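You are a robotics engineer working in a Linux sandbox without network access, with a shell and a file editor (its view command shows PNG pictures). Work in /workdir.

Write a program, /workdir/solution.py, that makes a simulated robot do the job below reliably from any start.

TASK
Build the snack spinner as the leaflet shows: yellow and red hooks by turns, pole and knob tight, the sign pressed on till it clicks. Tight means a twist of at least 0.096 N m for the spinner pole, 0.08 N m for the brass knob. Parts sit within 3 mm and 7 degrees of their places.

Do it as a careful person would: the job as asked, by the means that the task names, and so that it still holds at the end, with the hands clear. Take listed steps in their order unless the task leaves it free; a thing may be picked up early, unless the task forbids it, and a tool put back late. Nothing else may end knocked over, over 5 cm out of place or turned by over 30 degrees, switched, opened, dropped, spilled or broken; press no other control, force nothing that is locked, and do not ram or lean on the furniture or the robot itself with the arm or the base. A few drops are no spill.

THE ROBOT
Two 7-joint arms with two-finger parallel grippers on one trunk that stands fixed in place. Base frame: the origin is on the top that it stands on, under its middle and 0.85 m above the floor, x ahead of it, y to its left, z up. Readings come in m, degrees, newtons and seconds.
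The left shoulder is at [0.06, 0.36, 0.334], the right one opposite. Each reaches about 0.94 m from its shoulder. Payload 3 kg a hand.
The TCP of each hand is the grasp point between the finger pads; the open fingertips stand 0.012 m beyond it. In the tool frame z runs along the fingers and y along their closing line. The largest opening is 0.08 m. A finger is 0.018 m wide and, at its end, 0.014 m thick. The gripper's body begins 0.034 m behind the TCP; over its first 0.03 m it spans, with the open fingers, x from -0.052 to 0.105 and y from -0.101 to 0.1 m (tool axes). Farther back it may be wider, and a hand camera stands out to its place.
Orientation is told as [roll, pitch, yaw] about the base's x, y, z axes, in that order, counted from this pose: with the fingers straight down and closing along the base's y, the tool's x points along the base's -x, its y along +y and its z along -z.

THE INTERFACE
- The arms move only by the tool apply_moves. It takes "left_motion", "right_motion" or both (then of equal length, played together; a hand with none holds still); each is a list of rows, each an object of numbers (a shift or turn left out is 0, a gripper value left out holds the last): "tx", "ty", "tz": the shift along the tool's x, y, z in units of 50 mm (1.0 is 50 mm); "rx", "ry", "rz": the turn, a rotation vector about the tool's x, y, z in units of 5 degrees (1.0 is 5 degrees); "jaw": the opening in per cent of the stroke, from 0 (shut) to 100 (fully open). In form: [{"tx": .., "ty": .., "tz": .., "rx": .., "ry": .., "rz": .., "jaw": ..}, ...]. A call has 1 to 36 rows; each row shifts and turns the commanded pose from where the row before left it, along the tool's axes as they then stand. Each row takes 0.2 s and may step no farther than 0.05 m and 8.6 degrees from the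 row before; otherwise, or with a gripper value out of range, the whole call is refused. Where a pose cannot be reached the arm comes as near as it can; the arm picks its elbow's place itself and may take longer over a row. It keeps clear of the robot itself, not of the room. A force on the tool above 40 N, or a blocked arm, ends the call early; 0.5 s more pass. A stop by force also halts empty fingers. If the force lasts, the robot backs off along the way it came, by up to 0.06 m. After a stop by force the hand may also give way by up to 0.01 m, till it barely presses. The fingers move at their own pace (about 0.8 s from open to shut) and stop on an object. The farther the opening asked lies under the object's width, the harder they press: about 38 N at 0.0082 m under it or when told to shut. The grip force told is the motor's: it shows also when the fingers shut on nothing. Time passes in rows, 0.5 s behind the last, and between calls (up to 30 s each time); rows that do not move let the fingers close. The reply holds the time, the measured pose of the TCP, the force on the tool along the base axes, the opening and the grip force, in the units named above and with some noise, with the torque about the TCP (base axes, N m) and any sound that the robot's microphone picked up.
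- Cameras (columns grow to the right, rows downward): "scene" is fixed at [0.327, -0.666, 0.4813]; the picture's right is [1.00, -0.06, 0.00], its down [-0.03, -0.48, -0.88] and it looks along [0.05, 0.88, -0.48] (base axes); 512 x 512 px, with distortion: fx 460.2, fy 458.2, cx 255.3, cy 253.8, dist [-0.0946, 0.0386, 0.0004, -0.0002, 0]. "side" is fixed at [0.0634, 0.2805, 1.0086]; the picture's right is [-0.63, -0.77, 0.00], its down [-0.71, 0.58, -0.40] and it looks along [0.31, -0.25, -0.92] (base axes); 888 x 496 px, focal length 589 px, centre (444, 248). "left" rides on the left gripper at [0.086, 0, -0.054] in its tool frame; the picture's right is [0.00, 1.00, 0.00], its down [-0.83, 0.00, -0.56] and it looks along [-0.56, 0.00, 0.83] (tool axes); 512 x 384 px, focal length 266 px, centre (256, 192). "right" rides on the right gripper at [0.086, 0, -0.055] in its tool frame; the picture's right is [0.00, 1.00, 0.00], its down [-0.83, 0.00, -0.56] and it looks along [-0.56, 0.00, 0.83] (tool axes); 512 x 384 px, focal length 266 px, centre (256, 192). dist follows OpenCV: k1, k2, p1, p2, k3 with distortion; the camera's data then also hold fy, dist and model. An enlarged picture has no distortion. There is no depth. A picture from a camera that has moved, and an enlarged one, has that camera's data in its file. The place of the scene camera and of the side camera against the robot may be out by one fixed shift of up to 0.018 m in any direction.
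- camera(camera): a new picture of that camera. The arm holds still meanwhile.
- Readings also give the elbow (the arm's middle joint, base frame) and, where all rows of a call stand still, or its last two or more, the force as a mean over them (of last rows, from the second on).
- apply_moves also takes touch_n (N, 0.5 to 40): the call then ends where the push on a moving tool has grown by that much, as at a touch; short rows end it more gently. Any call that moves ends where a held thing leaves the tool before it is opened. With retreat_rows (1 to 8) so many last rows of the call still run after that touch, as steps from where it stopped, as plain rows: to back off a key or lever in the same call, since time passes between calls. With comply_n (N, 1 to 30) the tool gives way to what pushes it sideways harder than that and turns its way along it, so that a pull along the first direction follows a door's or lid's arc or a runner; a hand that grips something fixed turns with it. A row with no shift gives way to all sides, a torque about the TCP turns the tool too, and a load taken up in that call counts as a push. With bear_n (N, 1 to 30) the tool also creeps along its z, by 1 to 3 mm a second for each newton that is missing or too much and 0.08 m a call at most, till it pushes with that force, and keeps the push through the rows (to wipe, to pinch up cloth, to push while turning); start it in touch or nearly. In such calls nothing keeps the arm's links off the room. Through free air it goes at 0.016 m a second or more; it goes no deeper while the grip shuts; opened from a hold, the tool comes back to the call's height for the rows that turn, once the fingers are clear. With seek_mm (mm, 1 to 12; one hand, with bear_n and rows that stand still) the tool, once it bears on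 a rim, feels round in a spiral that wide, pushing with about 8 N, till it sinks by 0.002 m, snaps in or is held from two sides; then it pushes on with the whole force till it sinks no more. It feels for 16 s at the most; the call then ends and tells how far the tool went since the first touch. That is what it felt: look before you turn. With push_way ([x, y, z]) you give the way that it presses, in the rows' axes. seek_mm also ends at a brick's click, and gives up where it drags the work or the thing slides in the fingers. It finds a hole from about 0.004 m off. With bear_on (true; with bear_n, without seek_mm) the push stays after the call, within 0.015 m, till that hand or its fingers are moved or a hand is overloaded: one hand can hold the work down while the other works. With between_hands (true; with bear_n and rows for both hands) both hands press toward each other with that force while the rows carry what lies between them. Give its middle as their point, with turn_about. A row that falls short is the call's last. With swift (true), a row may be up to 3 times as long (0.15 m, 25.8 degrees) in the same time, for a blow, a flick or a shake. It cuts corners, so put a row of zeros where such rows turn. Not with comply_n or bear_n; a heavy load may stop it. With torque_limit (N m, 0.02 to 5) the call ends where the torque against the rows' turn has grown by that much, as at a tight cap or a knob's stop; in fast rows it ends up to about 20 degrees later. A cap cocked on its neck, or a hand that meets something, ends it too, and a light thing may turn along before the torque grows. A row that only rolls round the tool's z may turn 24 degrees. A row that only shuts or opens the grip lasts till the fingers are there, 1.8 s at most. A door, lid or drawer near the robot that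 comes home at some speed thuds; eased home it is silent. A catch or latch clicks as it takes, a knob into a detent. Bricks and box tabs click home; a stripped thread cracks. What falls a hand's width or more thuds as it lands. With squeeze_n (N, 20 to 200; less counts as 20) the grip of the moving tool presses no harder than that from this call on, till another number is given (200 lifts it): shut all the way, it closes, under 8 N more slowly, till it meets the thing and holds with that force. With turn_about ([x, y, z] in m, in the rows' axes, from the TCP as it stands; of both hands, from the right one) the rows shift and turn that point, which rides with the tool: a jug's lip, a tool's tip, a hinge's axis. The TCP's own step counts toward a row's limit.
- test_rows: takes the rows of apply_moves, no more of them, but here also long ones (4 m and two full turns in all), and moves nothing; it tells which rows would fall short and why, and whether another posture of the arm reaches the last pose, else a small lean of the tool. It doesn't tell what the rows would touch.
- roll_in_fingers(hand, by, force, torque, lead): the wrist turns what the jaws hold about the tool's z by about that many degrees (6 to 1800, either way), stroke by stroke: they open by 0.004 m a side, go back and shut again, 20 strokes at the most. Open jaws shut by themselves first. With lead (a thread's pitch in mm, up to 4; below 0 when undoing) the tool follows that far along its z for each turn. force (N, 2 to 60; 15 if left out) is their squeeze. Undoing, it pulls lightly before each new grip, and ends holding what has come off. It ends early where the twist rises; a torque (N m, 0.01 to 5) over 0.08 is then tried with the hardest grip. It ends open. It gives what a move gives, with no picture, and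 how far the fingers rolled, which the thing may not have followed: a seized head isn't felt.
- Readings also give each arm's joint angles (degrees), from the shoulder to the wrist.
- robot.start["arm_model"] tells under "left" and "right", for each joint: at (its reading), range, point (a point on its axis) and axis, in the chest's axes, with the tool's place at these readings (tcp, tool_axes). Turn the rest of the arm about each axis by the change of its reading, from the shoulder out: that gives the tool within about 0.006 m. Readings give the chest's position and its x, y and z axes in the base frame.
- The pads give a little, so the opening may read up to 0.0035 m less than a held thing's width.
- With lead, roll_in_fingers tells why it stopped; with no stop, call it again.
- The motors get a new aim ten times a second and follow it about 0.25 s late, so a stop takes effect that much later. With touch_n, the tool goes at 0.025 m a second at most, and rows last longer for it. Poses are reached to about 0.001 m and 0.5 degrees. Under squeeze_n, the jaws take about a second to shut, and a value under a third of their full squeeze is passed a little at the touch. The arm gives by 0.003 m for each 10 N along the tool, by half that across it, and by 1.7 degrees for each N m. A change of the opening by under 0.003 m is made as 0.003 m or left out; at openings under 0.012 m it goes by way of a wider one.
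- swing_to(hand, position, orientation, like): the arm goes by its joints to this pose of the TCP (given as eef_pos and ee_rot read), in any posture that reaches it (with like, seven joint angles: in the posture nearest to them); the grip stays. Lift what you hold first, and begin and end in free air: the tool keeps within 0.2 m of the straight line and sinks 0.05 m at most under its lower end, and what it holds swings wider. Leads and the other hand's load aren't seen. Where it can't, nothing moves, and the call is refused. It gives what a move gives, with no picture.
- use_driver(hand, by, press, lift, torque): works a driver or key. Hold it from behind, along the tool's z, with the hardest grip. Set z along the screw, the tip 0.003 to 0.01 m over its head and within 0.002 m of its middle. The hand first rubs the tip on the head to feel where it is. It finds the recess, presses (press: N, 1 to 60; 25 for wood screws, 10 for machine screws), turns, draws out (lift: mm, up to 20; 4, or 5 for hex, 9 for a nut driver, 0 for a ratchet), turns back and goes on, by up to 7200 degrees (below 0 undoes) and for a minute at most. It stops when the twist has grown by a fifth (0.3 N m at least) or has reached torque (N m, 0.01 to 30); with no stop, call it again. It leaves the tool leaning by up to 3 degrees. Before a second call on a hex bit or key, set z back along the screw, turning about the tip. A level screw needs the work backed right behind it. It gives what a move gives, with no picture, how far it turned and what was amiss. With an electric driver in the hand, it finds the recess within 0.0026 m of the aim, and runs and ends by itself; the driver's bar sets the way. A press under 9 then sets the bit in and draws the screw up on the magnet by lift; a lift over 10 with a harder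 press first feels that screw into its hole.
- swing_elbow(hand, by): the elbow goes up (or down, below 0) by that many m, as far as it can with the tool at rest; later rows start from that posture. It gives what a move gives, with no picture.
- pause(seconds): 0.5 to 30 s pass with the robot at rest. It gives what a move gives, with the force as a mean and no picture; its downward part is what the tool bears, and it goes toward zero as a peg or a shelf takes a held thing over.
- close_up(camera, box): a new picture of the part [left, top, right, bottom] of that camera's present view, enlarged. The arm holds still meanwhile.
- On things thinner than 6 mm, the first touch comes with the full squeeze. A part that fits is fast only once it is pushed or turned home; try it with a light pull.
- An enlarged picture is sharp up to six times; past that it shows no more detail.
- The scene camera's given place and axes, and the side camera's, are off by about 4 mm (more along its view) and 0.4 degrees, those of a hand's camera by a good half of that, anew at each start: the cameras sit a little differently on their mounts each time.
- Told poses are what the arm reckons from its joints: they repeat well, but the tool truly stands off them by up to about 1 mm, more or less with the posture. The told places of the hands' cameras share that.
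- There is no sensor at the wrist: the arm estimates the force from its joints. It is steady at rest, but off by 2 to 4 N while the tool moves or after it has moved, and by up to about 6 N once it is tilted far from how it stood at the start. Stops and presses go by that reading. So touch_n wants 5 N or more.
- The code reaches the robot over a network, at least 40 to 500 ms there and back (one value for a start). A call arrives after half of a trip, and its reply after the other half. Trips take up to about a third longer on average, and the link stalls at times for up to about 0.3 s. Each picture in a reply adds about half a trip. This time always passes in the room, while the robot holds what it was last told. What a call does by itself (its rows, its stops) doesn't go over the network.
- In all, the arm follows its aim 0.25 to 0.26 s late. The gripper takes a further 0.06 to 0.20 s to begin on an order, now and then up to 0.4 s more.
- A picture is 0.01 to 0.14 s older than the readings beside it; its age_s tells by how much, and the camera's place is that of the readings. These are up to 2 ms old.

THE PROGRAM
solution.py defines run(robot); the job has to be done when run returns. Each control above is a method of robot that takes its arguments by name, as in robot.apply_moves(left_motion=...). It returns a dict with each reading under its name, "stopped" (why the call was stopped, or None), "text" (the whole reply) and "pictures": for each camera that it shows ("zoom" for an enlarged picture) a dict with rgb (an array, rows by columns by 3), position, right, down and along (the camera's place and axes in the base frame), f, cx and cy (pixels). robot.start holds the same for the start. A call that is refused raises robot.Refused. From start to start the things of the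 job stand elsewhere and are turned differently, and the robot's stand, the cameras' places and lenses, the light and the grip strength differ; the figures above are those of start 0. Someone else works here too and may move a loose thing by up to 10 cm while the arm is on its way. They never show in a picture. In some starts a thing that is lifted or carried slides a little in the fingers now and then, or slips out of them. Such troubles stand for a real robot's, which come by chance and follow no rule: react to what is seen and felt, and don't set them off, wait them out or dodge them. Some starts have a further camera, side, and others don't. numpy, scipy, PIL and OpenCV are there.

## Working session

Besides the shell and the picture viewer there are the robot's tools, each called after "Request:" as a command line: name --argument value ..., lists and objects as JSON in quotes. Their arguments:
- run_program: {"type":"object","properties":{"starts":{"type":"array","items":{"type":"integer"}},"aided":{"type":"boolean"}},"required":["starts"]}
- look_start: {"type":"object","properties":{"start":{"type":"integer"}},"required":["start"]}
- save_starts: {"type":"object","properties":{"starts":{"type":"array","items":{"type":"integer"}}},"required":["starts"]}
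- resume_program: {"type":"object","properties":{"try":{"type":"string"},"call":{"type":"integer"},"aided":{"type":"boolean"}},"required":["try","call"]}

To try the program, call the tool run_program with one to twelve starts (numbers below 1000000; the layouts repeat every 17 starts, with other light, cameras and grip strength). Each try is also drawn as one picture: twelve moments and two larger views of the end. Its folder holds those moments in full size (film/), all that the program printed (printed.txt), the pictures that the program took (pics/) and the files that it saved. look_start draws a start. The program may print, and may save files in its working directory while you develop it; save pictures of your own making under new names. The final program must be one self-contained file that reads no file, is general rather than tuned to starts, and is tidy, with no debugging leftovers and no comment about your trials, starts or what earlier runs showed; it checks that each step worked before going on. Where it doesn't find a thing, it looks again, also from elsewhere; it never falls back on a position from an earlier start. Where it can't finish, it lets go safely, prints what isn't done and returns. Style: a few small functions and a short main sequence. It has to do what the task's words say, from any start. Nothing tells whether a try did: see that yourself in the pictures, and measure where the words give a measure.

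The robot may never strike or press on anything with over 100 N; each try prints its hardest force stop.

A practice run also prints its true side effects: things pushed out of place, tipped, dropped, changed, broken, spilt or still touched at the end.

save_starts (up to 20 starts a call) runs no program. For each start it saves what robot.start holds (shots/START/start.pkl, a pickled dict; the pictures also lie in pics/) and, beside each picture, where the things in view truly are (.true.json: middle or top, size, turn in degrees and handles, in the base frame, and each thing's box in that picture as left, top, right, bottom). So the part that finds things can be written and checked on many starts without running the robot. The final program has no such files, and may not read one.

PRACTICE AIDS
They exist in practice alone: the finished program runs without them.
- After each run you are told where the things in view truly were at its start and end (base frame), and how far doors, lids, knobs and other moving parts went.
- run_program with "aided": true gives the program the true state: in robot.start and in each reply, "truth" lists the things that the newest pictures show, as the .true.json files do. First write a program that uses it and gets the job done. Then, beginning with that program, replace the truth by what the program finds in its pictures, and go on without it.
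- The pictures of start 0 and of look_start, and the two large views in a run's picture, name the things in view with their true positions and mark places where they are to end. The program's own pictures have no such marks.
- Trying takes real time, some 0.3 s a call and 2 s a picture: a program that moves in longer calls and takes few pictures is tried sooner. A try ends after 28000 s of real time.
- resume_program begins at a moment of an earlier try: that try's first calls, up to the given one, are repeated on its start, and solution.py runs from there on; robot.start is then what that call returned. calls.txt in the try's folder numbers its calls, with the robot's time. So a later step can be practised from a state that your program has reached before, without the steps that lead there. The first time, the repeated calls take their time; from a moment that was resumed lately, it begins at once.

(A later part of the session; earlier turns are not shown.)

```bash
cd /workdir && cp -r fin old/fin_075 && ls runs/075_start301 && ls runs/075_start301/pics | wc -l && cat fin/4.py
```

```text
calls.txt
film
film.png
pics
printed.txt
solution.py
736


# ---------------------------------------------------------------- handling

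GIVE = 0.0003  # how far the arm gives for each newton
OPEN_BY, BARELY_OPEN = 0.014, 0.006  # how much wider than a part the fingers open: as a rule, and where it is cramped
BOARD_WEIGHT = 3.2  # in N: the least that the hand feels when the hooks' board comes up with a hook
TIGHT, TWIST_NOISE = 0.096, 0.06  # in N m: the twist that does for both threads, and the scatter of one reading
STROKE = turn(Z, [-30, -60, -90, -120])  # the turn that the wrist needs room for when it screws
# Offsets at which to feel for a hole, along and across the camera's view.
FEEL_ROUND = sorted(grid((0.0026, 0.0013, 0), 0.0013)[:, :2, 3], key=lambda p: norm(p * [1, 2.1]))
SPOTS = shift(0.375, -0.05) @ grid((0.15, 0.2, 0), 0.025)  # where a part may be set down
# Ways to hold a part out to the other hand.
MEETINGS = [shift(0.4, 0, 0.42) @ turn(Z, yaw) @ turn(X, tilt) @ turn(Z, spin)
            for tilt in (0, 45, 90) for yaw in (COARSE if tilt else [0]) for spin in COARSE]


def fingers_round(part, leeway=OPEN_BY):
    return finger_balls(part.width) + finger_balls(part.width + leeway)


def way_down(cell, part, seat):
    """Places for the part over its seat: well clear of the spinner, just clear of it, near the rim, and home."""
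    clear = cell.spinner().shape.high[Z] - seat[Z, 3] - part.shape.low[Z] + 0.012
    return [shift(z=z) for z in (clear + 0.03, clear, part.depth + 0.008, 0)]


def seat_cost(cell, arm, part, hold, seats):
    """How hard it is for that arm to set the part, held so, on one of the seats."""
    stops = way_down(cell, part, seats[0])
    ways = [[cell.foot.pose @ seat @ T @ hold for T in stops] for seat in seats]
    return least_cost(choose(arm, ways, 0, fingers_round(part), cell.obstacles([part]), alone=True, enough=1))


def grip_options(cell, part, holds, seats=(), then=(), leeway=OPEN_BY):
    """Ways to take the part, make these moves with it and set it on one of the seats: (cost, arm, hold, posture)."""
    moving = [part] + (cell.hooks_on(part.base) if len(then) and part in cell.hooks else [])
    solids = cell.obstacles(moving) + (cell.crown() if part.grasp != UPRIGHT else [])
    at, options = likely_pose(cell, part), []
    for arm, (hold, cost) in itertools.product([arm for arm in cell.arms if not arm.held], holds):
        spun = part.spins @ hold
        ways = [[above(at @ T, 0.05), at @ T] + [at @ move @ T for move in then] for T in spun]
        costs = cost + 6 * abs((at @ spun)[:, Z, Y]) + 0.5 * (arm.name == "left")
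        found = choose(arm, ways, costs, fingers_round(part, leeway), solids, alone=True, enough=1)
        seating = seat_cost(cell, arm, part, hold, seats) if found and seats else 0
        options += [(taking + seating, arm, spun[i], q) for taking, i, q in found[:3] if seating < 50]
    return sorted(options, key=lambda option: option[0])


def varied(part, holds):
    """These grips and those a few degrees and millimetres off them."""
    spins = turn(Z, [-5, 0, 5] if part.is_round else [0])
    return [(spin @ hold @ turn(Y, tilt) @ shift(x), cost + 200 * abs(x))
            for hold, cost in holds for spin in spins for tilt in (-5, 0, 5) for x in (-0.004, 0, 0.004)]


def hover(cell, part, holds, seats, then):
    """Bring a hand over the part, in the best way for what is planned with it."""
    for tried, leeway in (holds, OPEN_BY), (varied(part, holds), BARELY_OPEN):
        for _, arm, hold, q in grip_options(cell, part, tried, seats, then, leeway)[:6]:
            arm.other.park()
            arm.jaws(part.width + leeway)
            if arm.swing(q):
                return arm, hold
    raise Trouble(f"no hand can take the {part.name}")


def reach_for(cell, part, holds, seats=(), then=()):
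    """Put the open fingers of a hand round the part, looking again on the way in case it has been moved."""
    for _ in range(3):
        planned = part.pose = likely_pose(cell, part)
        arm, hold = hover(cell, part, holds, seats, then)
        middle, radius = part.shape.extent(planned)
        from_above = arm.picture(middle, max(radius, 0.05))
        look_closely(cell, part, [from_above], 0.01)
        if not differ(planned, part.pose, 0.005, 6):
            break
    arm.settle(above(part.pose @ hold, 0.025))
    from_near = arm.picture((part.pose @ hold @ shift(z=0.008))[:3, 3], part.width / 2 + 0.022)
    look_closely(cell, part, [from_above, from_near], 0.002)
    if arm.feel(part.pose @ hold) > 0.002:
        raise Trouble(f"something is in the way at the {part.name}")
    return arm, hold


def let_go(arm):
    arm.held = None
    arm.jaws(min(arm.width, 0.06) + OPEN_BY)
    arm.move(above(arm.tool, 0.05))


def take(cell, part, seats=()):
    """Pick the part up, drawing it slowly off its peg or out of its hole."""
    arm, hold = reach_for(cell, part, part.holds, seats)
    if abs(arm.jaws(0) - part.width) > 0.003:
        arm.jaws(part.width + OPEN_BY)
        part.base = part.place = None
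        raise Trouble(f"the fingers missed the {part.name}")
    if part.base is cell.hook_board:  # a hook that is wedged askew in its hole would lift the board
        part.place = part.place @ turn(Z, np.clip(-heading(part.place[:3, X]), -4, 4))
        arm.move(part.pose @ hold)
    arm.held, arm.grip = part, inv(hold)
    arm.move(above(arm.tool, 0.02), 0.005)
    if part.base is cell.hook_board and arm.weigh() > BOARD_WEIGHT:
        arm.move(part.pose @ hold, 0.005)
        let_go(arm)
        raise Trouble(f"the {part.name} sticks in its board")
    part.base = part.place = None
    arm.move(above(arm.tool, 0.03))
    return arm


def regrip_cost(cell, arm, tool):
    """How hard it would be to take a part that is being fetched out as it should be, once it is let go there."""
    part, grasp = arm.held, arm.held.grasp
    if grasp <= FALLEN:
        return 0
    arm.held, part.place, part.grasp = None, tool @ arm.grip, FALLEN
    cost = least_cost(grip_options(cell, part, part.holds))
    arm.held, part.place, part.grasp = part, None, grasp
    return min(cost, 15)


def set_down(cell, arm):
    """Set the held part down on an open spot of the table, if possible leaning as it does now."""
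    solids, places, costs = cell.obstacles() + cell.crown(), [], []
    for (lean, cost), yaw in itertools.product([(arm.tool, 0), (DOWN, 20)], turn(Z, COARSE)):
        points = carry(yaw @ lean @ arm.grip, arm.held.shape.points)
        spots = SPOTS @ shift(*-points.mean(0)[:2], -points[:, Z].min()) @ yaw @ lean
        room = gaps_to(moved_balls(spots, HAND_BALLS + arm.fingers), solids[1:]).min(1)
        for rank, T in enumerate(likeliest(spots, room, 10, [(0, 0, 0)], 0.04)):
            places.append(T)
            costs.append(cost + 0.3 * rank + regrip_cost(cell, arm, T))
    arm.feel(places[arm.go([[above(T, 0.05), above(T, 0.025)] for T in places], costs, solids=solids)])
    let_go(arm)


def fetch_out(cell, part):
    """Where a fallen part lies too near other things to be taken as it should, move it to an open spot."""
    costs = {}
    for part.grasp in range(FALLEN, len(part.grasps)):
        costs[part.grasp] = least_cost(grip_options(cell, part, part.holds)) + 4 * (part.grasp != FALLEN)
    part.grasp = min(costs, key=costs.get)
    if part.grasp != FALLEN:
        set_down(cell, take(cell, part))
        survey(cell, [part])


def hand_over(cell, part):
    """Pick up a part that has fallen over, and pass it to the other hand, which takes it the right way up."""
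    giver = cell.holder(part) or take(cell, part)
    taker, (width, holds), back = giver.other, part.grasps[0], shift(z=-0.05)
    measure_grip(giver)
    costs = [least_cost(choose(taker, [[T @ holds[0][0] @ back, T @ holds[0][0]]], alone=True)) for T in MEETINGS]
    giver.go([[T @ inv(giver.grip), T @ inv(giver.grip) @ back] for T in MEETINGS], costs)
    measure_grip(giver)
    at, solids = giver.tool @ giver.grip, cell.obstacles() + placed(giver.tool, hand_solids(part.width))
    holds, costs = zip(*[(spin @ hold @ shift(z=-0.001), cost) for hold, cost in holds for spin in part.spins])
    taker.jaws(width * MM + OPEN_BY)
    hold = holds[taker.go([[at @ hold @ back, at @ hold] for hold in holds], costs, solids=solids)]
    taker.settle(at @ hold @ shift(z=-0.025))
    if taker.feel(at @ hold) > 0.003 or abs(taker.jaws(0) - width * MM) > 0.003:
        taker.jaws(width * MM + OPEN_BY)
        taker.move(taker.tool @ back)
        raise Trouble(f"the {taker.name} hand does not get hold of the {part.name}")
    giver.held, taker.held, taker.grip = None, part, inv(hold)
    giver.jaws(part.width + OPEN_BY)
    part.grasp = UPRIGHT
    giver.move(giver.tool @ back)
    giver.park()


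def peeping_places(cell, arm, seat):
    """Two places for the held part, high and low, from which the camera sees past it to the seat."""
    def seen(aside):
        edges = spinner.shape.outline(spinner.pose, arm.view_from(spinner.pose @ seat @ aside @ inv(arm.grip)))
        return np.exp(-norm(edges[:, :3] - above(seat, arm.held.depth)[:3, 3], axis=1) / 0.03).sum()

    spinner, across = cell.spinner(), np.cross(arm.grip[Y, :3], (0, 0, 1))
    return [max((shift(*across * s) @ T for s in np.arange(-0.075, 0.08, 0.025)), key=seen)
            for T in way_down(cell, arm.held, seat)[:2]]


def line_up(cell, arm, seats, then):
    """Bring the held part just over one of the seats, looking at both on the way; tell which seat it is."""
    def tool(T):
        return cell.foot.pose @ T @ inv(arm.grip)

    part, views = arm.held, []
    down = way_down(cell, part, seats[0])
    plans = [(seat, first + down[1:]) for first in (peeping_places(cell, arm, seats[0]), down[:2]) for seat in seats]
    ways = [[tool(seat @ T) for T in [*stops, *then]] for seat, stops in plans]
    seat, stops = plans[arm.go(ways, np.repeat([0, 5], len(seats)), fingers=fingers_round(part))]
    for k, T in enumerate(stops[:4]):
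        if k in (0, 3):
            measure_grip(arm)
        arm.move(tool(seat @ T))
        views.append(arm.picture(above(cell.foot.pose @ seat, part.depth)[:3, 3], 0.04))
        if k in (1, 3):
            locate_spinner(cell, views)
    if differ(arm.tool, tool(seat @ stops[3]), 0.003, 1.5):
        arm.move(tool(seat @ stops[3]))
    return seat


def lower(arm, seat):
    """Steer the held part down until it meets something; tell how high over the seat that is."""
    free, depth = arm.push, arm.held.depth
    while True:
        x, y, height = (arm.tool @ arm.grip - seat)[:3, 3]
        if arm.push - free > 7 or height < -0.005:
            break
        steer = -0.8 * (height > depth - 0.001)
        arm.move(shift(steer * x, steer * y, -0.003 if 0.004 < height < depth - 0.004 else -0.0015) @ arm.tool)
    arm.move(above(arm.tool, (arm.push - free) * GIVE))
    return height


def bring(cell, part, seats, then=()):
    """Set the part on one of the seats, which are given in the foot's frame. The fingers stay shut on it."""
    arm = cell.holder(part) or take(cell, part, seats)
    seat = line_up(cell, arm, seats, then)
    across = arm.tool[:3, Y] * [1, 1, 0]
    for a, b in FEEL_ROUND:
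        aim = shift(*a * np.cross(across, (0, 0, 1)) + b * across) @ cell.foot.pose @ seat
        if part.depth < 0.006:  # too shallow to judge by sight, so feel first how high the rim is
            aim = above(aim, lower(arm, shift(*0.005 * across) @ aim) - part.depth)
            arm.move(above(arm.tool, 0.007))
        if lower(arm, aim) < max(0.55 * part.depth, part.depth - 0.01):
            arm.held, part.base, part.place = None, cell.foot, seat.copy()
            return arm
        arm.move(above(arm.tool, 0.005))
    raise Trouble(f"the {part.name} does not go on to the spinner")


def stroke(arm, part, hold, degrees, lead, squeeze, **options):
    """Turn the part by that much, open the fingers and turn back; tell the twist that was on them."""
    arm.settle(shift(*(part.pose @ hold)[:3, 3]) @ turn(Z, heading(-arm.tool[:3, X])) @ DOWN)
    arm.jaws(0, squeeze)
    arm.roll(degrees, lead, **options)
    loaded = arm.read("torque")[Z]
    arm.jaws(part.width + 0.008)
    twist = loaded - arm.read("torque")[Z]
    arm.roll(-degrees)
    return twist


def screw(cell, arm, part, hold, lead, level, squeeze):
    """Run the part down its thread to that level, then tighten it until the fingers slip on it with enough twist.

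    The last strokes are short and press on the part, so that the foot neither turns nor wanders.
    """
    while part.place[Z, 3] > level + lead / 20:
        stroke(arm, part, hold, 120, lead, 20)
        part.place[Z, 3] -= lead / 3
    part.place[Z, 3], twists = level, []
    for k in range(30):
        twists.append(stroke(arm, part, hold, 24, lead, squeeze + 2 * max(0, k - 6), bear_n=12))
        if any(np.mean(twists[-n:]) > TIGHT + 2.5 * TWIST_NOISE / n ** 0.5 for n in range(4, k + 2)):
            let_go(arm)
            part.place = shift(z=level)
            return check_seat(cell, arm, part)
    raise Trouble(f"the {part.name} does not get tight")


def guide(cell, hooks, moves):
    """Straddle one of the hooks with the fingers and lead it, with what it sits in, through these moves."""
    def then(hook):
        return inv(hook.pose) @ moves[[len(moves) // 2, -1]] @ hook.pose

    hook = min(hooks, key=lambda hook: least_cost(grip_options(cell, hook, hook.holds, then=then(hook))))
    place = hook.place
    arm, _ = reach_for(cell, hook, hook.holds, then=then(hook))
    arm.jaws(hook.width + 0.004)
    arm.follow(moves @ arm.tool)
    hook.base.pose, hook.place = moves[-1] @ hook.base.pose, place
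    let_go(arm)


# ---------------------------------------------------------------- the leaflet's steps

def seats_at(height, yaws=ALL_ROUND):
    """Seats on the spinner's axis, that many mm over the table."""
    return list(turn(Z, yaws) @ shift(z=height * MM))


def put_on(cell, part, seats):
    arm = bring(cell, part, seats)
    let_go(arm)
    check_seat(cell, arm, part)


def fit_pole(cell, pole):
    """Set the pole on the foot's stud, let its thread take before letting go, and screw it tight."""
    lead = 0.0015
    if pole.base:
        arm, _ = reach_for(cell, pole, pole.holds, then=STROKE)
    else:
        arm = bring(cell, pole, seats_at(26.5), STROKE)
        hold = inv(pole.pose) @ arm.tool
        arm.follow([pole.pose @ turn(Z, -a) @ shift(z=-a / 360 * lead) @ hold for a in range(8, 121, 8)])
        arm.jaws(pole.width + 0.008)
        arm.roll(-120)
        pole.place[Z, 3] -= lead / 3
    screw(cell, arm, pole, pole.holds[0][0], lead, level=0.022, squeeze=60)


def fit_knob(cell, knob):
    """Set the knob on the pole's tip, take it again from above, and screw it tight."""
    if not knob.base:
        let_go(bring(cell, knob, seats_at(210)))
    holds = grips(2, [0])
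    arm, _ = reach_for(cell, knob, holds, then=STROKE)
    screw(cell, arm, knob, holds[0][0], lead=0.001, level=0.204, squeeze=20)


def slide_board(cell, hook):
    """Where a hook of this colour is too near the robot or the leaflet for a hand, slide their board a little."""
    board, racked = cell.hook_board, cell.hooks_on(cell.hook_board)
    home, costs = board.pose, {}
    for cm in sorted((cm for cm in range(-6, 7) if cm == 0 or -2 <= cell.slid + cm <= 4.5), key=abs):
        board.pose = shift(cm / 100) @ home
        picks = [min(least_cost(grip_options(cell, twin, twin.holds)), 99 if twin is hook else 15)
                 for twin in racked if twin.name == hook.name]
        costs[cm] = max(picks) + (2 + 0.4 * abs(cm) + 5 * (cell.slid + cm > 3.5) if cm else 0)
        if costs[0] < 6:
            break
    board.pose, cm = home, min(costs, key=costs.get)
    if cm:
        slack = 0.008 * np.sign(cm)  # of the hook in its hole and between the fingers
        guide(cell, racked, np.array(between(np.eye(4), shift(cm / 100 + slack), 10)))
        cell.slid += cm + 0.5 * np.sign(cm)
        find_hooks(cell)


def free_holes(cell, hook):
    """The seats in the hub that keep the colours by turns. A hook droops a little in its hole."""
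    hung = {round(heading((inv(cell.hub.place) @ other.place)[:3, 3]) / 60) % 6: other.name
            for other in cell.hooks_on(cell.foot) if other is not hook}
    return [cell.hub.place @ turn(Z, 60 * k) @ shift(0.019, 0, 0.022) @ turn(Y, 1.5) for k in range(6)
            if k not in hung and all((k - j) % 2 == (name != hook.name) for j, name in hung.items())]


def turn_hub(cell, hook, seats):
    """Turn the hub, by a hook that hangs on it, until one of the seats is where a hand can put this hook in."""
    home, arm, costs = cell.foot.pose, cell.holder(hook), {}
    for degrees in range(-180, 181, 30):
        cell.foot.pose = home @ turn(Z, degrees)
        if arm:
            cost = seat_cost(cell, arm, hook, inv(arm.grip), seats)
        else:
            cost = least_cost(grip_options(cell, hook, hook.holds, seats))
        costs[degrees] = cost + 0.01 * abs(degrees) + 1.2 * (degrees != 0)
    cell.foot.pose, degrees = home, min(costs, key=costs.get)
    while degrees:
        step = np.clip(degrees, -60, 60)
        moves = cell.foot.pose @ turn(Z, np.linspace(0, step, 13)[1:]) @ inv(cell.foot.pose)
        guide(cell, cell.hooks_on(cell.foot), moves)
        degrees -= step


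def hang(cell, hook):
    seats = free_holes(cell, hook)
    if hook.base is cell.hook_board:
        slide_board(cell, hook)
    if hook.base is not cell.foot and cell.hooks_on(cell.foot):
        turn_hub(cell, hook, seats)
    put_on(cell, hook, seats)


def press_sign(cell, sign):
    """Set the sign on the knob, in line with a pair of hooks, and press harder and harder till it clicks."""
    cell.sounds = []
    arm = bring(cell, sign, seats_at(233.5, heading(cell.hub.place[:3, X]) + np.arange(0, 360, 60)))
    for force in (10, 15, 20, 25, 30):
        if "snap" not in cell.sounds:
            arm.rows([{}] * 5, bear_n=force)
    let_go(arm)
    if "snap" not in cell.sounds:
        raise Trouble("the sign did not click")
    check_seat(cell, arm, sign)


# ---------------------------------------------------------------- the job

def clear_hands(cell):
    """Draw the hands back up from the work, no higher than where they came down from."""
    for arm in cell.arms:
        rise = min(0.05, arm.headroom - arm.tool[Z, 3])
        if rise > 0.002 and arm.tool[Z, 3] < 0.33:
            if not arm.held and arm.read("grip_force") > 5:
                arm.jaws(arm.width + OPEN_BY)
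            arm.move(above(arm.tool, rise))


def empty_hands(cell):
    for arm in sorted(cell.arms, key=lambda arm: arm.held is not None):
        if arm.held:
            set_down(cell, arm)
        arm.park()


def recover(cell, part, attempt):
    """Get the hands clear, now and then also empty for a fresh grip, and look round for what may have moved."""
    clear_hands(cell)
    find_spinner(cell)
    if attempt % 4 == 0 or part.grasp > FALLEN:
        empty_hands(cell)
    lost = {other.name for other in cell.loose(cell.parts) if other.place is None}
    if lost:
        for other in cell.parts:
            other.dropped |= other.name in lost
        cell.unseen = [OVER_TABLE]
        find_parts(cell, first=attempt - 1)
        find_hooks(cell, first=attempt)
        cell.unseen = []


def persist(cell, step, part, *details):
    """Carry out a step, and try again where it goes wrong."""
    troubles = []
    while len(troubles) < 8 and sum("not found" in trouble for trouble in troubles) < 2:
        try:
            if troubles:
                recover(cell, part, len(troubles))
            if part.grasp != UPRIGHT and not cell.holder(part):
                fetch_out(cell, part)
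            if part.grasp != UPRIGHT:
                hand_over(cell, part)
            return step(cell, part, *details)
        except (Trouble, cell.robot.Refused) as trouble:
            print(f"Trouble at the {part.name}: {trouble}.")
            troubles.append(str(trouble))
    raise Trouble(f"the {part.name} could not be fitted")


def withdraw(cell):
    """End with both hands empty and clear of the work."""
    try:
        clear_hands(cell)
        if cell.foot.pose is not None:
            cell.unseen = []
        empty_hands(cell)
    except (Trouble, cell.robot.Refused) as trouble:
        print(f"The hands are not clear: {trouble}.")


def run(robot):
    cell = Cell(robot)
    steps = [(fit_pole, cell.pole), (put_on, cell.ring, seats_at(172)), (put_on, cell.hub, seats_at(180)),
             (fit_knob, cell.knob), *[(hang, hook) for hook in cell.hooks], (press_sign, cell.sign)]
    try:
        look_round(cell)
        while steps:
            persist(cell, *steps[0])
            steps.pop(0)
        print("The spinner is built.")
    except (Trouble, robot.Refused) as trouble:
        print(f"Stopped: {trouble}. Not done: {', '.join(step[1].name for step in steps)}.")
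    finally:
        withdraw(cell)
```

View /workdir/runs/075_start301/film.png

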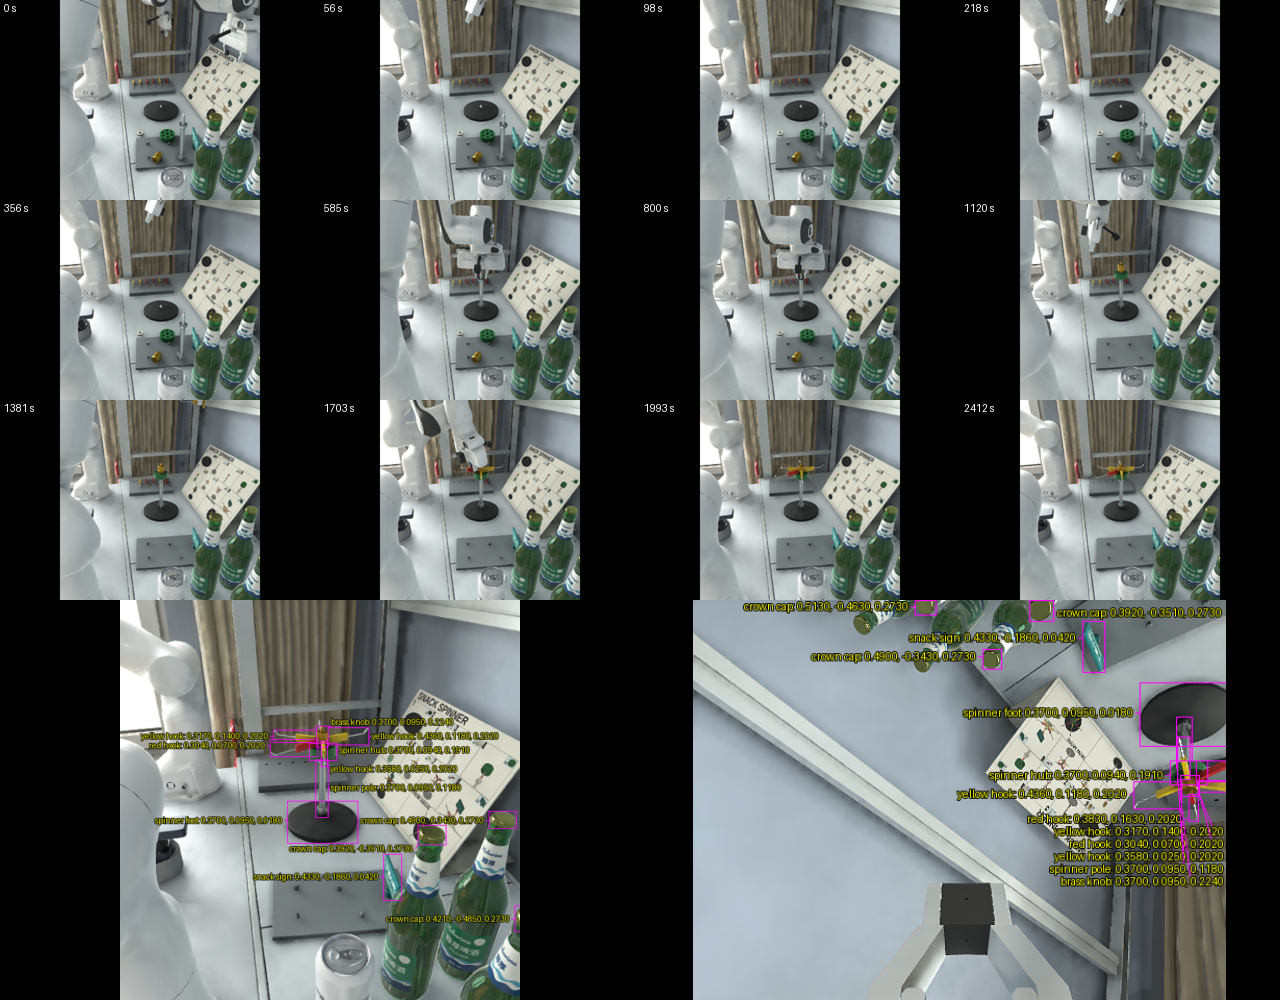

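```bash
cd /workdir && head -5 runs/075_start301/calls.txt | cut -c1-400; grep -n -i "left the\|slip\|thud\|stopped" runs/075_start301/calls.txt | cut -c1-300 | head -20; cat wrap.py | head -80
```

```text
1 3.2 s apply_moves
2 3.3 s close_up
3 3.4 s close_up
4 7.0 s apply_moves
5 7.1 s close_up


# ---- logging wrappers
import pickle
LOG = []
_print = print
def debug(*a):
    with open('log.txt', 'a') as f: _print(*[np.round(x, 2) if isinstance(x, (np.ndarray, float)) else x for x in a], file=f)
def print(*a, **k):
    _print(*a, **k); debug('!!', *a)
np.set_printoptions(suppress=True, linewidth=200)
def keep(tag, views, shape, T):
    for v in views:
        im = v.rgb[:, :, ::-1].copy()
        p = shape.outline(T, v)[:, :3]
        for u in v.project(carry(T, p)): cv2.circle(im, tuple(int(x * 16) for x in u), 12, (255, 0, 255), -1, cv2.LINE_AA, 4)
        cv2.putText(im, '%d %s' % (len(LOG), tag), (3, 14), 0, 0.5, (0, 255, 255), 1)
        cv2.imwrite('k%03d.jpg' % len(LOG), im); LOG.append(0)
def say(A, tag):
    r = A.cell.readings
    debug('  ' + tag, A.name, 't=%.0f' % r['time_s'], (A.tool[:3, 3] * 1000).round(1), 'F', A.read('ft_force').round(1), 'w', A.width * 1000, 'g', A.read('grip_force'), '|', str(r['stopped'])[:70])
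def wrap(f):
    name = f.__name__[1:]; old = globals()[name]
    globals()[name] = lambda *a, **k: f(old, *a, **k)
FITS = []
@wrap
def _best_fit(old, shape, guess, views, *a, **k):
    r = old(shape, guess, views, *a, **k); FITS.append((r, views, shape)); return r
@wrap
def _locate(old, part, views, *a, **k):
    P = part.pose; FITS.clear()
    try: old(part, views, *a, **k)
    finally:
        T = FITS[0][0][0] if part.pose is None else part.pose; D = inv(P) @ T; q = np.array([f[0][1] for f in FITS])
        debug("  locate", part.name, q, T[:3, 3] * 1000, D[:3, 3] * 1000, np.degrees(rotvec_of(D)).round(1), 'k%d' % len(LOG)); keep("%s %.2f" % (part.name, q.max()), views, part.shape, T)
@wrap
def _measure_grip(old, arm):
    g = arm.grip; FITS.clear()
    try: old(arm)
    finally:
        D = arm.grip @ inv(g); (T, q), views, shape = FITS[0]
        debug("  held", arm.held.name, float(q), D[:3, 3] * 1000, np.degrees(rotvec_of(D)).round(1), 'k%d' % len(LOG)); keep("held %.2f" % q, views, shape, arm.tool @ D)
@wrap
def _recognise(old, part, guess, view, screens):
    r = old(part, guess, view, screens)
    if r[0] > 0.3: debug('  seen', part.name, float(r[0]), (carry(r[1], [part.shape.middle])[0] * 1000).round(), 'k%d' % len(LOG)); keep("%s %.2f" % (part.name, r[0]), [view], part.shape, r[1])
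    return r
@wrap
def _hover(old, cell, part, *a):
    arm, hold = old(cell, part, *a); debug('grip', part.name, arm.name, arm.joints.round(), 't', cell.readings['time_s']); return arm, hold
@wrap
def _lower(old, arm, seat):
    h = old(arm, seat); say(arm, 'down %.1f' % (h * 1000)); return h
TW = []
@wrap
def _stroke(old, *a, **k):
    t = old(*a, **k)
    if k: TW.append(t)
    return t
@wrap
def _screw(old, *a, **k):
    TW.clear()
    try: old(*a, **k)
    finally: debug('  twists', np.array(TW))
@wrap
def _guide(old, cell, hooks, moves):
    debug('guide', hooks[0].base.name, 'turn', heading(moves[-1][:3, 0]), 'x', moves[-1][0, 3] * 1000); old(cell, hooks, moves)
@wrap
def _find_bottles(old, cell):
    r = old(cell); debug('room', [(at[1, 3] + h[1]) * 1000 for at, h, _ in r]); return r
STEP = []
@wrap
def _persist(old, cell, step, part, *d):
    debug('== checkpoint', len(STEP), part.name, 't', cell.readings['time_s']); STEP.append(0); old(cell, step, part, *d)
_call = Arm.call
def _c(s, control, **k):
    try: return _call(s, control, **k)
    finally:
        r = s.cell.readings
        if r['stopped'] and 'touch_n' not in k or 'heard' in r['text']: say(s, 'event %s %s' % (control, re.findall(r"heard: *(\w+)", r["text"])))
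```

```bash
cd /workdir && cat fin/2.py
```

```text
# ---------------------------------------------------------------- the arms

DOWN = turn(Y, 180)  # the tool with its fingers straight down
CAMERA = shift(0.086, 0, -0.0545) @ turn(Y, -34.15) @ turn(Z, 90)  # in the tool frame
UPPER_ARM, FOREARM, WRIST = np.array([[0.0825, 0, 0.316], [-0.0825, 0, 0.384], [-0.088, 0, 0.207]])
PARKED = np.array([0, -60, 0, 125, 0, 85, -45.0])  # a posture that is out of the other arm's way
LOW_THINGS = box((0, 1), (-1, 1), (0, 0.035))  # whatever may lie on the table

# Balls that wrap each link, with some room to spare.
COLUMN_BALLS = [(0, 0, z, 0.094) for z in np.linspace(-0.33, -0.05, 8)] + [(0, 0.06, 0, 0.08), (0, -0.06, 0, 0.08)]
UPPER_BALLS = [(0, 0, 0.08, 0.08), (0, 0, 0.16, 0.075), (0.03, 0, 0.24, 0.075),
               (0.0825, 0.05, 0.316, 0.075), (0.0825, -0.05, 0.316, 0.075)]
FORE_BALLS = [(-0.07, 0, 0.07, 0.075), (-0.0825, 0, 0.14, 0.075), (-0.0825, 0, 0.22, 0.085), (-0.0825, 0, 0.3, 0.085)]
BULGE_BALLS = [(0, -0.08, -0.08, 0.04)]
WRIST_BALLS = [(0, 0.04, 0, 0.065), (0, -0.04, 0, 0.065), (-0.088, 0, -0.03, 0.06)]
HAND_BALLS = [*[(0, y, z, 0.026) for y in np.linspace(-0.082, 0.082, 9) for z in (-0.055, -0.083)],
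              (-0.039, 0, -0.06, 0.022), (-0.039, 0, -0.08, 0.022), (0.09, 0, -0.071, 0.026), (0.055, 0, -0.085, 0.015),
              (0, 0, -0.14, 0.052), (0, 0, -0.18, 0.052), (0, 0, -0.22, 0.052),
              (0.05, 0.05, -0.125, 0.03), (0.05, -0.05, -0.125, 0.03)]

# The edges of a finger that its hand's camera sees, as ranges of x, y and z in millimetres from the pad's middle.
FINGER_EDGES = [((8.79, 8.79), (9.47, 9.47), (-5, 8)), ((8.79, 8.79), (14.35, 14.35), (-5, 8)),
                ((8.79, 8.79), (3, 7), (-5.6, -5.6)), ((-8.79, -8.79), (1.5, 6), (-5.6, -5.6)),
                ((-7, 7), (8.35, 8.35), (-5.6, -5.6))]
OPEN_FINGERS = Shape([], [bar(xs, np.sort(side * np.add(ys, 40)), zs)
                          for xs, ys, zs in FINGER_EDGES for side in (-1, 1)])


def finger_balls(opening):
    finger = [(x, y, 0.009, 0.003) for x in (-0.006, 0.006) for y in (0.003, 0.011)]
    finger += [(0, 0.007, 0, 0.01), (0, 0.016, -0.02, 0.014)]
    return [(x, side * (opening / 2 + y), z, radius) for side in (-1, 1) for x, y, z, radius in finger]


def hand_solids(opening):
    """The fingers and the palm, as far as they may hide things from a camera."""
    solids = [box((-0.021, 0.021), (-0.102, 0.102), (-0.1, -0.034))]
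    for side in turn(Z, [0, 180]) @ shift(y=opening / 2):
        solids += [box((-0.0095, 0.0095), (0, 0.0145), (-0.007, 0.0125), side),
                   box((-0.011, 0.011), (0.006, 0.027), (-0.035, -0.006), side)]
    return solids


class Linkage:
    """The kinematics of an arm. A posture q is its seven joint angles; most methods also take a stack of them."""

    def __init__(self, model, chest):
        self.base = shift(*np.add(model["point"][0], chest))
        self.sense = np.sign(model["axis"][0][Z])  # of the joints that roll; the two arms are mirrored
        self.low, self.high = np.array(model["range"], float).T
        self.middle = (self.low + self.high) / 2

    def links(self, q):
        """Poses of the upper arm, the forearm, the wrist and the tool."""
        a, b, c, d, e, f, g = np.moveaxis(q, -1, 0)
        upper = self.base @ turn(Z, self.sense * a) @ turn(Y, b) @ turn(Z, self.sense * c)
        fore = upper @ shift(*UPPER_ARM) @ turn(Y, d)
        wrist = fore @ shift(*FOREARM) @ turn(Z, self.sense * e) @ turn(Y, f)
        return upper, fore, wrist, wrist @ shift(*WRIST) @ turn(Z, self.sense * g)

    def postures(self, tool):
        """All postures that put the tool there, one for every few degrees of the last joint."""
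        q7 = np.tile(np.arange(self.low[6], self.high[6], 8), 2)
        wrist = inv(self.base) @ tool @ turn(Z, -self.sense * q7) @ shift(*-WRIST)
        span, a, b = wrist[:, :3, 3], norm(UPPER_ARM), norm(FOREARM)
        with np.errstate(invalid="ignore"):
            bend = np.arccos(((span ** 2).sum(1) - a * a - b * b) / (2 * a * b))
            q4 = np.degrees(bend + np.arccos(UPPER_ARM @ FOREARM / (a * b)))
            in_fore = turn(Y, -q4)[:, :3, :3] @ UPPER_ARM + FOREARM
            in_wrist = np.einsum("nij,ni->nj", wrist[:, :3, :3], span)
            q5 = np.degrees(np.arcsin(-in_wrist[:, Y] / in_fore[:, X]))
        q5[len(q5) // 2:] = 180 - q5[len(q5) // 2:]
        q6 = np.degrees(np.arctan2(in_fore[:, X] * np.cos(np.radians(q5)), in_fore[:, Z])
                        - np.arctan2(in_wrist[:, X], in_wrist[:, Z]))
        upper = wrist @ turn(Y, -q6) @ turn(Z, -q5) @ turn(Y, -q4)
        q1, q3 = heading([upper[:, X, Z], upper[:, Y, Z]]), heading([-upper[:, Z, X], upper[:, Z, Y]])
        q2 = np.degrees(np.arccos(np.clip(upper[:, Z, Z], -1, 1)))
        q = np.c_[self.sense * q1, q2, self.sense * q3, q4, self.sense * q5, q6, q7]
        q = np.r_[q, q * [1, -1, 1, 1, 1, 1, 1] + [180, 0, 180, 0, 0, 0, 0]]
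        q = (q - self.middle + 180) % 360 - 180 + self.middle
        return q[self.slack(q) > 4]

    def slack(self, q):
        """Degrees left to the nearest joint limit."""
        return np.minimum(q - self.low, self.high - q).min(-1)

    def strain(self, q):
        """A cost that is low for an open posture with the elbow up."""
        elbow = self.links(q)[1][..., Z, 3]
        twisted = (((q - self.middle)[..., ::2] / (200, 150, 120, 300)) ** 2).sum(-1)
        return 3 * (0.66 - elbow) + 0.6 * np.maximum(0, 1 - self.slack(q) / 20) + twisted

    def balls(self, q, fingers):
        """The balls round each link, from the column to the hand."""
        upper, fore, wrist, tool = self.links(q)
        frames = self.base @ turn(Z, self.sense * q[..., 0]), upper, fore, wrist @ turn(Y, -q[..., 5]), wrist, tool
        wraps = COLUMN_BALLS, UPPER_BALLS, FORE_BALLS, BULGE_BALLS, WRIST_BALLS, HAND_BALLS + fingers
        return list(map(moved_balls, frames, wraps))


def clearance(arm, q, fingers, solids, alone=False):
    """How far these postures keep from each solid, from the arm itself and from the other arm (alone: its column)."""
    column, upper, fore, bulge, wrist, hand = arm.balls(q, fingers)
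    moving = np.concatenate([upper, fore, bulge, wrist, hand], -2)
    other = arm.other.balls(arm.other.joints, finger_balls(arm.other.width))
    gaps = [ball_gap(hand, np.concatenate([column, upper], -2)) - 0.01, ball_gap(hand, fore[..., :3, :]) + 0.02,
            ball_gap(wrist, column) + 0.01, ball_gap(bulge, column) - 0.012,
            ball_gap(moving, other[0] if alone else np.concatenate(other)) - 0.01]
    return np.concatenate([gaps_to(moving, solids), np.stack(gaps, -1)], -1)


def hand_cost(way, fingers, solids):
    """How narrow a way is for the hand. A way is a list of tool poses with short straight moves between them."""
    steps = np.array(way[:1] + [T for a, b in itertools.pairwise(way) for T in between(a, b, 3)])
    hand_gaps, finger_gaps = (gaps_to(moved_balls(steps, balls), solids).min(0) for balls in (HAND_BALLS, fingers))
    return crowding(hand_gaps - 0.003, 0.03) + crowding(finger_gaps, 0.008)


def best_posture(arm, way, solids, alone):
    """The cost for the arm of following a way, and the posture to begin it in."""
    q = arm.postures(way[0])
    if len(q) == 0:
        return 99, None
    first = q = q[np.argsort(arm.strain(q))[:14]]
    cost = np.zeros(len(q))
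    for k, tool in enumerate(way):
        if k:
            ahead = np.r_[arm.postures(tool), [q[0] + 360]]
            apart = abs(ahead[None] - q[:, None]).max(-1)
            q, cost = ahead[apart.argmin(1)], cost + 99 * (apart.min(1) > 40)
        cost = np.maximum(cost, arm.strain(q) + crowding(clearance(arm, q, [], solids, alone), 0.03))
    cost += norm(first - arm.joints, axis=1) / 600
    return cost.min(), first[cost.argmin()]


def choose(arm, ways, costs=0, fingers=None, solids=None, alone=False, enough=3):
    """The ways that the arm can follow, best first, each as (cost, index, first posture)."""
    fingers, solids = fingers or arm.fingers, solids or arm.cell.obstacles()
    costs, found = np.add(costs, [hand_cost(way, fingers, solids) for way in ways]), []
    for i in np.argsort(costs, kind="stable"):
        if costs[i] > 50 or (len(found) >= enough and costs[i] + 1 > found[enough - 1][0]):
            break
        cost, q = best_posture(arm, ways[i], solids, alone)
        if costs[i] + cost < 50:
            found = sorted(found + [(costs[i] + cost, i, q)])
    return found


def least_cost(options):
    return options[0][0] if options else 99


def shortened(path, free):
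    """The path with its needless corners cut, in hops of moderate length."""
    hops, a = [], 0
    while a < len(path) - 1:
        b = next(b for b in range(len(path) - 1, a, -1) if b == a + 1 or free(path[a], path[b]))
        hops.extend(np.linspace(path[a], path[b], int(abs(path[b] - path[a])[:6].max() / 50) + 2)[1:])
        a = b
    return hops


def route(arm, goal):
    """Postures that lead to the goal through free air, found by growing a random tree from each end; or None."""
    def free(a, b):
        q = np.linspace(a, b, int(abs(b - a).max() / 2.5) + 2)
        near_ends = end_gaps - 0.002 + 0.0004 * norm(q[:, None] - ends, axis=-1)[..., None]
        return (clearance(arm, q, fingers, solids) > np.minimum(margin, near_ends.min(1))).all()

    solids = arm.cell.obstacles() + arm.cell.crown() + placed(arm.other.tool, arm.other.load) + [LOW_THINGS]
    fingers, ends, margin = arm.fingers, np.array([arm.joints, goal]), 0.025
    end_gaps, trees = clearance(arm, ends, fingers, solids), [[[q]] for q in ends]
    if free(*ends):
        return shortened(ends, free)
    for k in range(1200):
        margin = max(0.01, 0.025 - k / 20000)
        mine, theirs = trees[k % 2], trees[1 - k % 2]
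        aim = ends[0] + RANDOM.random() * (goal - ends[0]) + RANDOM.normal(0, 15 + k / 20, 7)
        aim = np.clip(aim, arm.low + 6, arm.high - 6)
        branch = min(mine, key=lambda b: norm(b[-1] - aim))
        aim = branch[-1] + (aim - branch[-1]) * min(1, RANDOM.uniform(10, 60) / norm(aim - branch[-1]))
        if free(branch[-1], aim):
            mine.append(branch + [aim])
            meet = min(theirs, key=lambda b: norm(b[-1] - aim))
            if free(aim, meet[-1]):
                return shortened((mine[-1] + meet[::-1])[::-1 if k % 2 else 1], free)
    return None


class Arm(Linkage):
    """One arm: its readings, its moves and its camera."""

    def __init__(self, cell, name):
        super().__init__(cell.readings["arm_model"][name], cell.readings["chest position"])
        self.cell, self.robot, self.name = cell, cell.robot, name
        self.first_picture, self.camera_error = cell.readings["pictures"][name], np.eye(4)
        self.held, self.grip = None, None  # the part carried and its pose in the hand
        self.shunned = []  # postures in which the arm got blocked
        self.headroom = 0  # the height at which its last swing ended: up to there, the way back is known to be free

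    def read(self, key):
        return np.array(self.cell.readings[f"{self.name}_{key}"], float)

    @property
    def joints(self):
        return self.read("joint angles")

    @property
    def tool(self):
        roll, pitch, yaw = self.read("ee_rot")
        return shift(*self.read("eef_pos")) @ turn(Z, yaw) @ turn(Y, pitch) @ turn(X, roll) @ DOWN

    @property
    def width(self):
        return float(self.read("width"))

    @property
    def push(self):
        """The upward force on the tool."""
        return self.read("ft_force")[Z]

    @property
    def load(self):
        return placed(self.grip, self.held.shape.solids) if self.held else []

    @property
    def fingers(self):
        """Balls that wrap the fingers and what they carry."""
        return finger_balls(self.width) + balls_around(self.load)

    @property
    def other(self):
        return next(arm for arm in self.cell.arms if arm is not self)

    def strain(self, q):
        return super().strain(q) + sum(3 * np.exp(-(norm(q - blocked, axis=-1) / 50) ** 2) for blocked in self.shunned)

    def call(self, control, **arguments):
        """Use one of the robot's controls and take in its reply; tell why it stopped early, if it did."""
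        reply = getattr(self.robot, control)(**arguments)
        self.cell.readings.update(reply)
        self.cell.sounds += re.findall(r"heard: *(\w+)", reply["text"])
        if "blocked" in str(reply["stopped"]):
            self.shunned.append(self.joints)
        if self.held and (self.width < 0.003 or "left the tool" in str(reply["stopped"])):
            lost, self.held = self.held, None
            lost.base = lost.place = None
            raise Trouble(f"the {lost.name} slipped out of the fingers")
        return reply["stopped"]

    def rows(self, rows, **options):
        return self.call("apply_moves", **{f"{self.name}_motion": rows}, **options)

    def unhindered(self, stopped):
        if stopped:
            raise Trouble(f"the {self.name} arm was stopped: {stopped}")

    def jaws(self, opening, squeeze=200):
        self.rows([{"jaw": float(np.clip(opening / 0.08 * 100, 0, 100))}], squeeze_n=squeeze)
        return self.width

    def follow(self, poses, **options):
        """Go through these poses, a row for each."""
        steps = [inv(a) @ b for a, b in itertools.pairwise([self.tool, *poses])]
        rows = [np.r_[T[:3, 3] / 0.05, np.degrees(rotvec_of(T)) / 5].tolist() for T in steps]
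        return self.rows([dict(zip(("tx", "ty", "tz", "rx", "ry", "rz"), row)) for row in rows], **options)

    def move(self, tool, step=0.01, **options):
        """Go straight to a pose, by rows of at most that step."""
        change = inv(self.tool) @ tool
        count = min(36, int(max(norm(change[:3, 3]) / step, norm(rotvec_of(change)) / 0.12)) + 1)
        return self.follow(between(self.tool, tool, count), **options)

    def settle(self, tool):
        """Go to a pose in free air and take out what the arm falls short by."""
        for _ in range(4):
            if differ(self.tool, tool, 0.0004, 0.29):
                self.unhindered(self.move(tool))

    def feel(self, tool):
        """Go slowly to a pose, but stop at a touch; tell how far the tool is short of it."""
        for _ in range(4):
            before = self.tool
            if not self.move(tool, 0.003, touch_n=6) or norm((self.tool - before)[:3, 3]) < 0.0015:
                break
        return norm((tool - self.tool)[:3, 3])

    def roll(self, degrees, lead=0.0, **options):
        """Turn about the tool's z, following a thread of that lead."""
        count = int(abs(degrees) / 40) + 6
        row = {"rz": degrees / count / 5, "tz": degrees / count / 360 * lead / 0.05}
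        self.unhindered(self.rows([row] * count, **options))

    def weigh(self):
        """The weight that hangs on the tool, as a mean at rest."""
        self.rows([{}] * 4)
        return -self.push

    def hop(self, q, halvings=2):
        """Go to a nearby posture by the joints or, where the robot declines that, by rows; tell if it is reached."""
        T = self.links(q)[3]
        angles = Rotation.from_matrix((T @ DOWN)[:3, :3]).as_euler("xyz", degrees=True)
        try:
            self.unhindered(self.call("swing_to", hand=self.name, position=T[:3, 3].tolist(),
                                      orientation=angles.tolist(), like=q.tolist()))
        except self.robot.Refused:
            if halvings and abs(q - self.joints).max() > 25:
                return self.hop((q + self.joints) / 2, halvings - 1) and self.hop(q, halvings - 1)
            self.unhindered(self.follow(self.links(np.linspace(self.joints, q, 25)[1:])[3]))
        return abs(self.joints - q).max() < 20 and norm((self.tool - T)[:3, 3]) < 0.01

    def swing(self, goal):
        """Go to a posture through free air; tell whether the arm got there."""
        self.headroom = 0
        for _ in range(3):
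            path = route(self, goal)
            if path is None:
                return False
            if all(self.hop(q) for q in path):
                self.headroom = self.tool[Z, 3]
                return True
        return False

    def go(self, ways, costs=0, **limits):
        """Swing to the beginning of the best of these ways and tell which it was."""
        for _, i, q in choose(self, ways, costs, **limits)[:4]:
            if self.swing(q):
                return i
        raise Trouble(f"the {self.name} arm finds no way to where it is needed")

    def park(self):
        if abs(self.joints - PARKED).max() > 10:
            self.swing(PARKED)

    def view_from(self, tool):
        """What the hand's camera would take in with the tool at that pose."""
        screens = placed(tool, hand_solids(self.width) + self.load)
        return View(self.first_picture, tool @ CAMERA @ self.camera_error, screens)

    def picture(self, point=None, radius=None, load_screens=True):
        """A picture from the hand's camera; with a point, enlarged so that it just shows that radius round it."""
        if point is None:
            reply = self.robot.camera(camera=self.name)
        else:
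            whole = self.view_from(self.tool)
            share = whole.f * radius / carry(inv(whole.eye), [point])[0, Z] / (whole.size[1] / 2)
            size = whole.size * np.clip(share, 1 / 6, 1)
            corner = np.clip(whole.project(point) - size / 2, 0, whole.size - size).astype(int)
            reply = self.robot.close_up(camera=self.name, box=[int(v) for v in (*corner, *(corner + size))])
        picture = next(iter(reply["pictures"].values()))
        screens = [solid for arm in self.cell.arms
                   for solid in placed(arm.tool, hand_solids(arm.width) + (arm.load if load_screens else []))]
        return View(picture, told_eye(picture) @ self.camera_error, screens)

    def calibrate(self):
        """Find how the camera sits on its mount, from the edges of the open fingers; tell whether they show."""
        self.camera_error, tool, shape = np.eye(4), self.tool, OPEN_FINGERS
        views = [self.picture(point, 0.018) for point in carry(tool, [(0.005, 0.047, 0), (0.005, -0.047, 0)])]
        views = [View(view.picture, view.eye, []) for view in views]
        poses = tool @ CAMERA @ grid((0.007, 0.007, 0.01), (0.001, 0.001, 0.002)) @ inv(CAMERA)
        seeds = likeliest(poses, support(shape, tool, views, poses, 4), 6, [shape.low, shape.high], 0.001)
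        found = [fit(shape, T, views, (0.004, 0.004, 0.004, 0.2, 0.2, 0.2), prior=tool) for T in seeds]
        T, quality = max(found, key=lambda f: f[1])
        self.camera_error = inv(views[0].eye) @ tool @ inv(T) @ views[0].eye
        return quality > 0.5
```

```bash
cd /workdir && awk '$2>1780 && $2<2000' runs/075_start301/calls.txt | awk '{printf "%s:%s:%s ", $1,$2,$4} END{print ""}' | cut -c1-4500; ls runs/075_start301/pics | grep png | tail -80 | tr '\n' ' '
```

```text
1213:1789.0:close_up 1214:1792.0:close_up 1215:1795.2:close_up 1216:1798.4:close_up 1217:1801.6:close_up 1218:1805.0:close_up 1219:1807.8:close_up 1220:1811.5:close_up 1221:1815.2:close_up 1222:1819.8:swing_to 1223:1821.1:swing_to 1224:1821.9:apply_moves 1225:1823.4:swing_to 1226:1825.8:swing_to 1227:1825.9:camera 1228:1838.7:close_up 1229:1842.5:close_up 1230:1846.2:close_up 1231:1850.3:close_up 1232:1855.1:apply_moves 1233:1860.4:swing_to 1234:1860.5:camera 1235:1873.5:close_up 1236:1876.7:close_up 1237:1879.9:close_up 1238:1883.1:close_up 1239:1886.8:close_up 1240:1890.8:close_up 1241:1894.2:close_up 1242:1899.5:swing_to 1243:1901.3:swing_to 1244:1902.1:apply_moves 1245:1903.9:swing_to 1246:1904.0:camera 1247:1917.0:close_up 1248:1921.2:close_up 1249:1925.6:close_up 1250:1929.0:close_up 1251:1933.2:close_up 1252:1938.8:swing_to 1253:1940.0:swing_to 1254:1940.8:apply_moves 1255:1942.5:swing_to 1256:1942.6:camera 1257:1950.5:close_up 1258:1954.2:close_up 1259:1958.1:close_up 1260:1963.0:swing_to 1261:1964.6:apply_moves 1262:1967.1:swing_to 1263:1967.2:camera 1264:1980.0:close_up 1265:1983.7:close_up 1266:1988.2:close_up 1267:1992.6:close_up 1268:1996.6:close_up 
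210_zoom.png 211_zoom.png 213_zoom.png 214_zoom.png 215_zoom.png 216_zoom.png 217_zoom.png 218_zoom.png 219_zoom.png 220_zoom.png 221_zoom.png 222_zoom.png 223_zoom.png 224_zoom.png 225_zoom.png 228_right.png 229_zoom.png 231_zoom.png 232_zoom.png 233_zoom.png 234_zoom.png 235_zoom.png 239_zoom.png 245_zoom.png 252_zoom.png 253_zoom.png 255_zoom.png 257_zoom.png 259_zoom.png 260_zoom.png 261_zoom.png 264_zoom.png 587_right.png 588_zoom.png 590_zoom.png 593_zoom.png 598_zoom.png 643_zoom.png 644_zoom.png 650_zoom.png 655_zoom.png 663_zoom.png 664_zoom.png 666_zoom.png 668_zoom.png 670_zoom.png 671_zoom.png 672_zoom.png 674_zoom.png 703_zoom.png 704_zoom.png 708_zoom.png 714_zoom.png 721_zoom.png 722_zoom.png 724_zoom.png 726_zoom.png 728_zoom.png 729_zoom.png 730_zoom.png 732_zoom.png 758_zoom.png 759_zoom.png 764_zoom.png 769_zoom.png 777_zoom.png 778_zoom.png 780_zoom.png 782_zoom.png 784_zoom.png 785_zoom.png 786_zoom.png 788_zoom.png 815_zoom.png 818_zoom.png 977_zoom.png 978_zoom.png 984_zoom.png 989_zoom.png 999_zoom.png 
```

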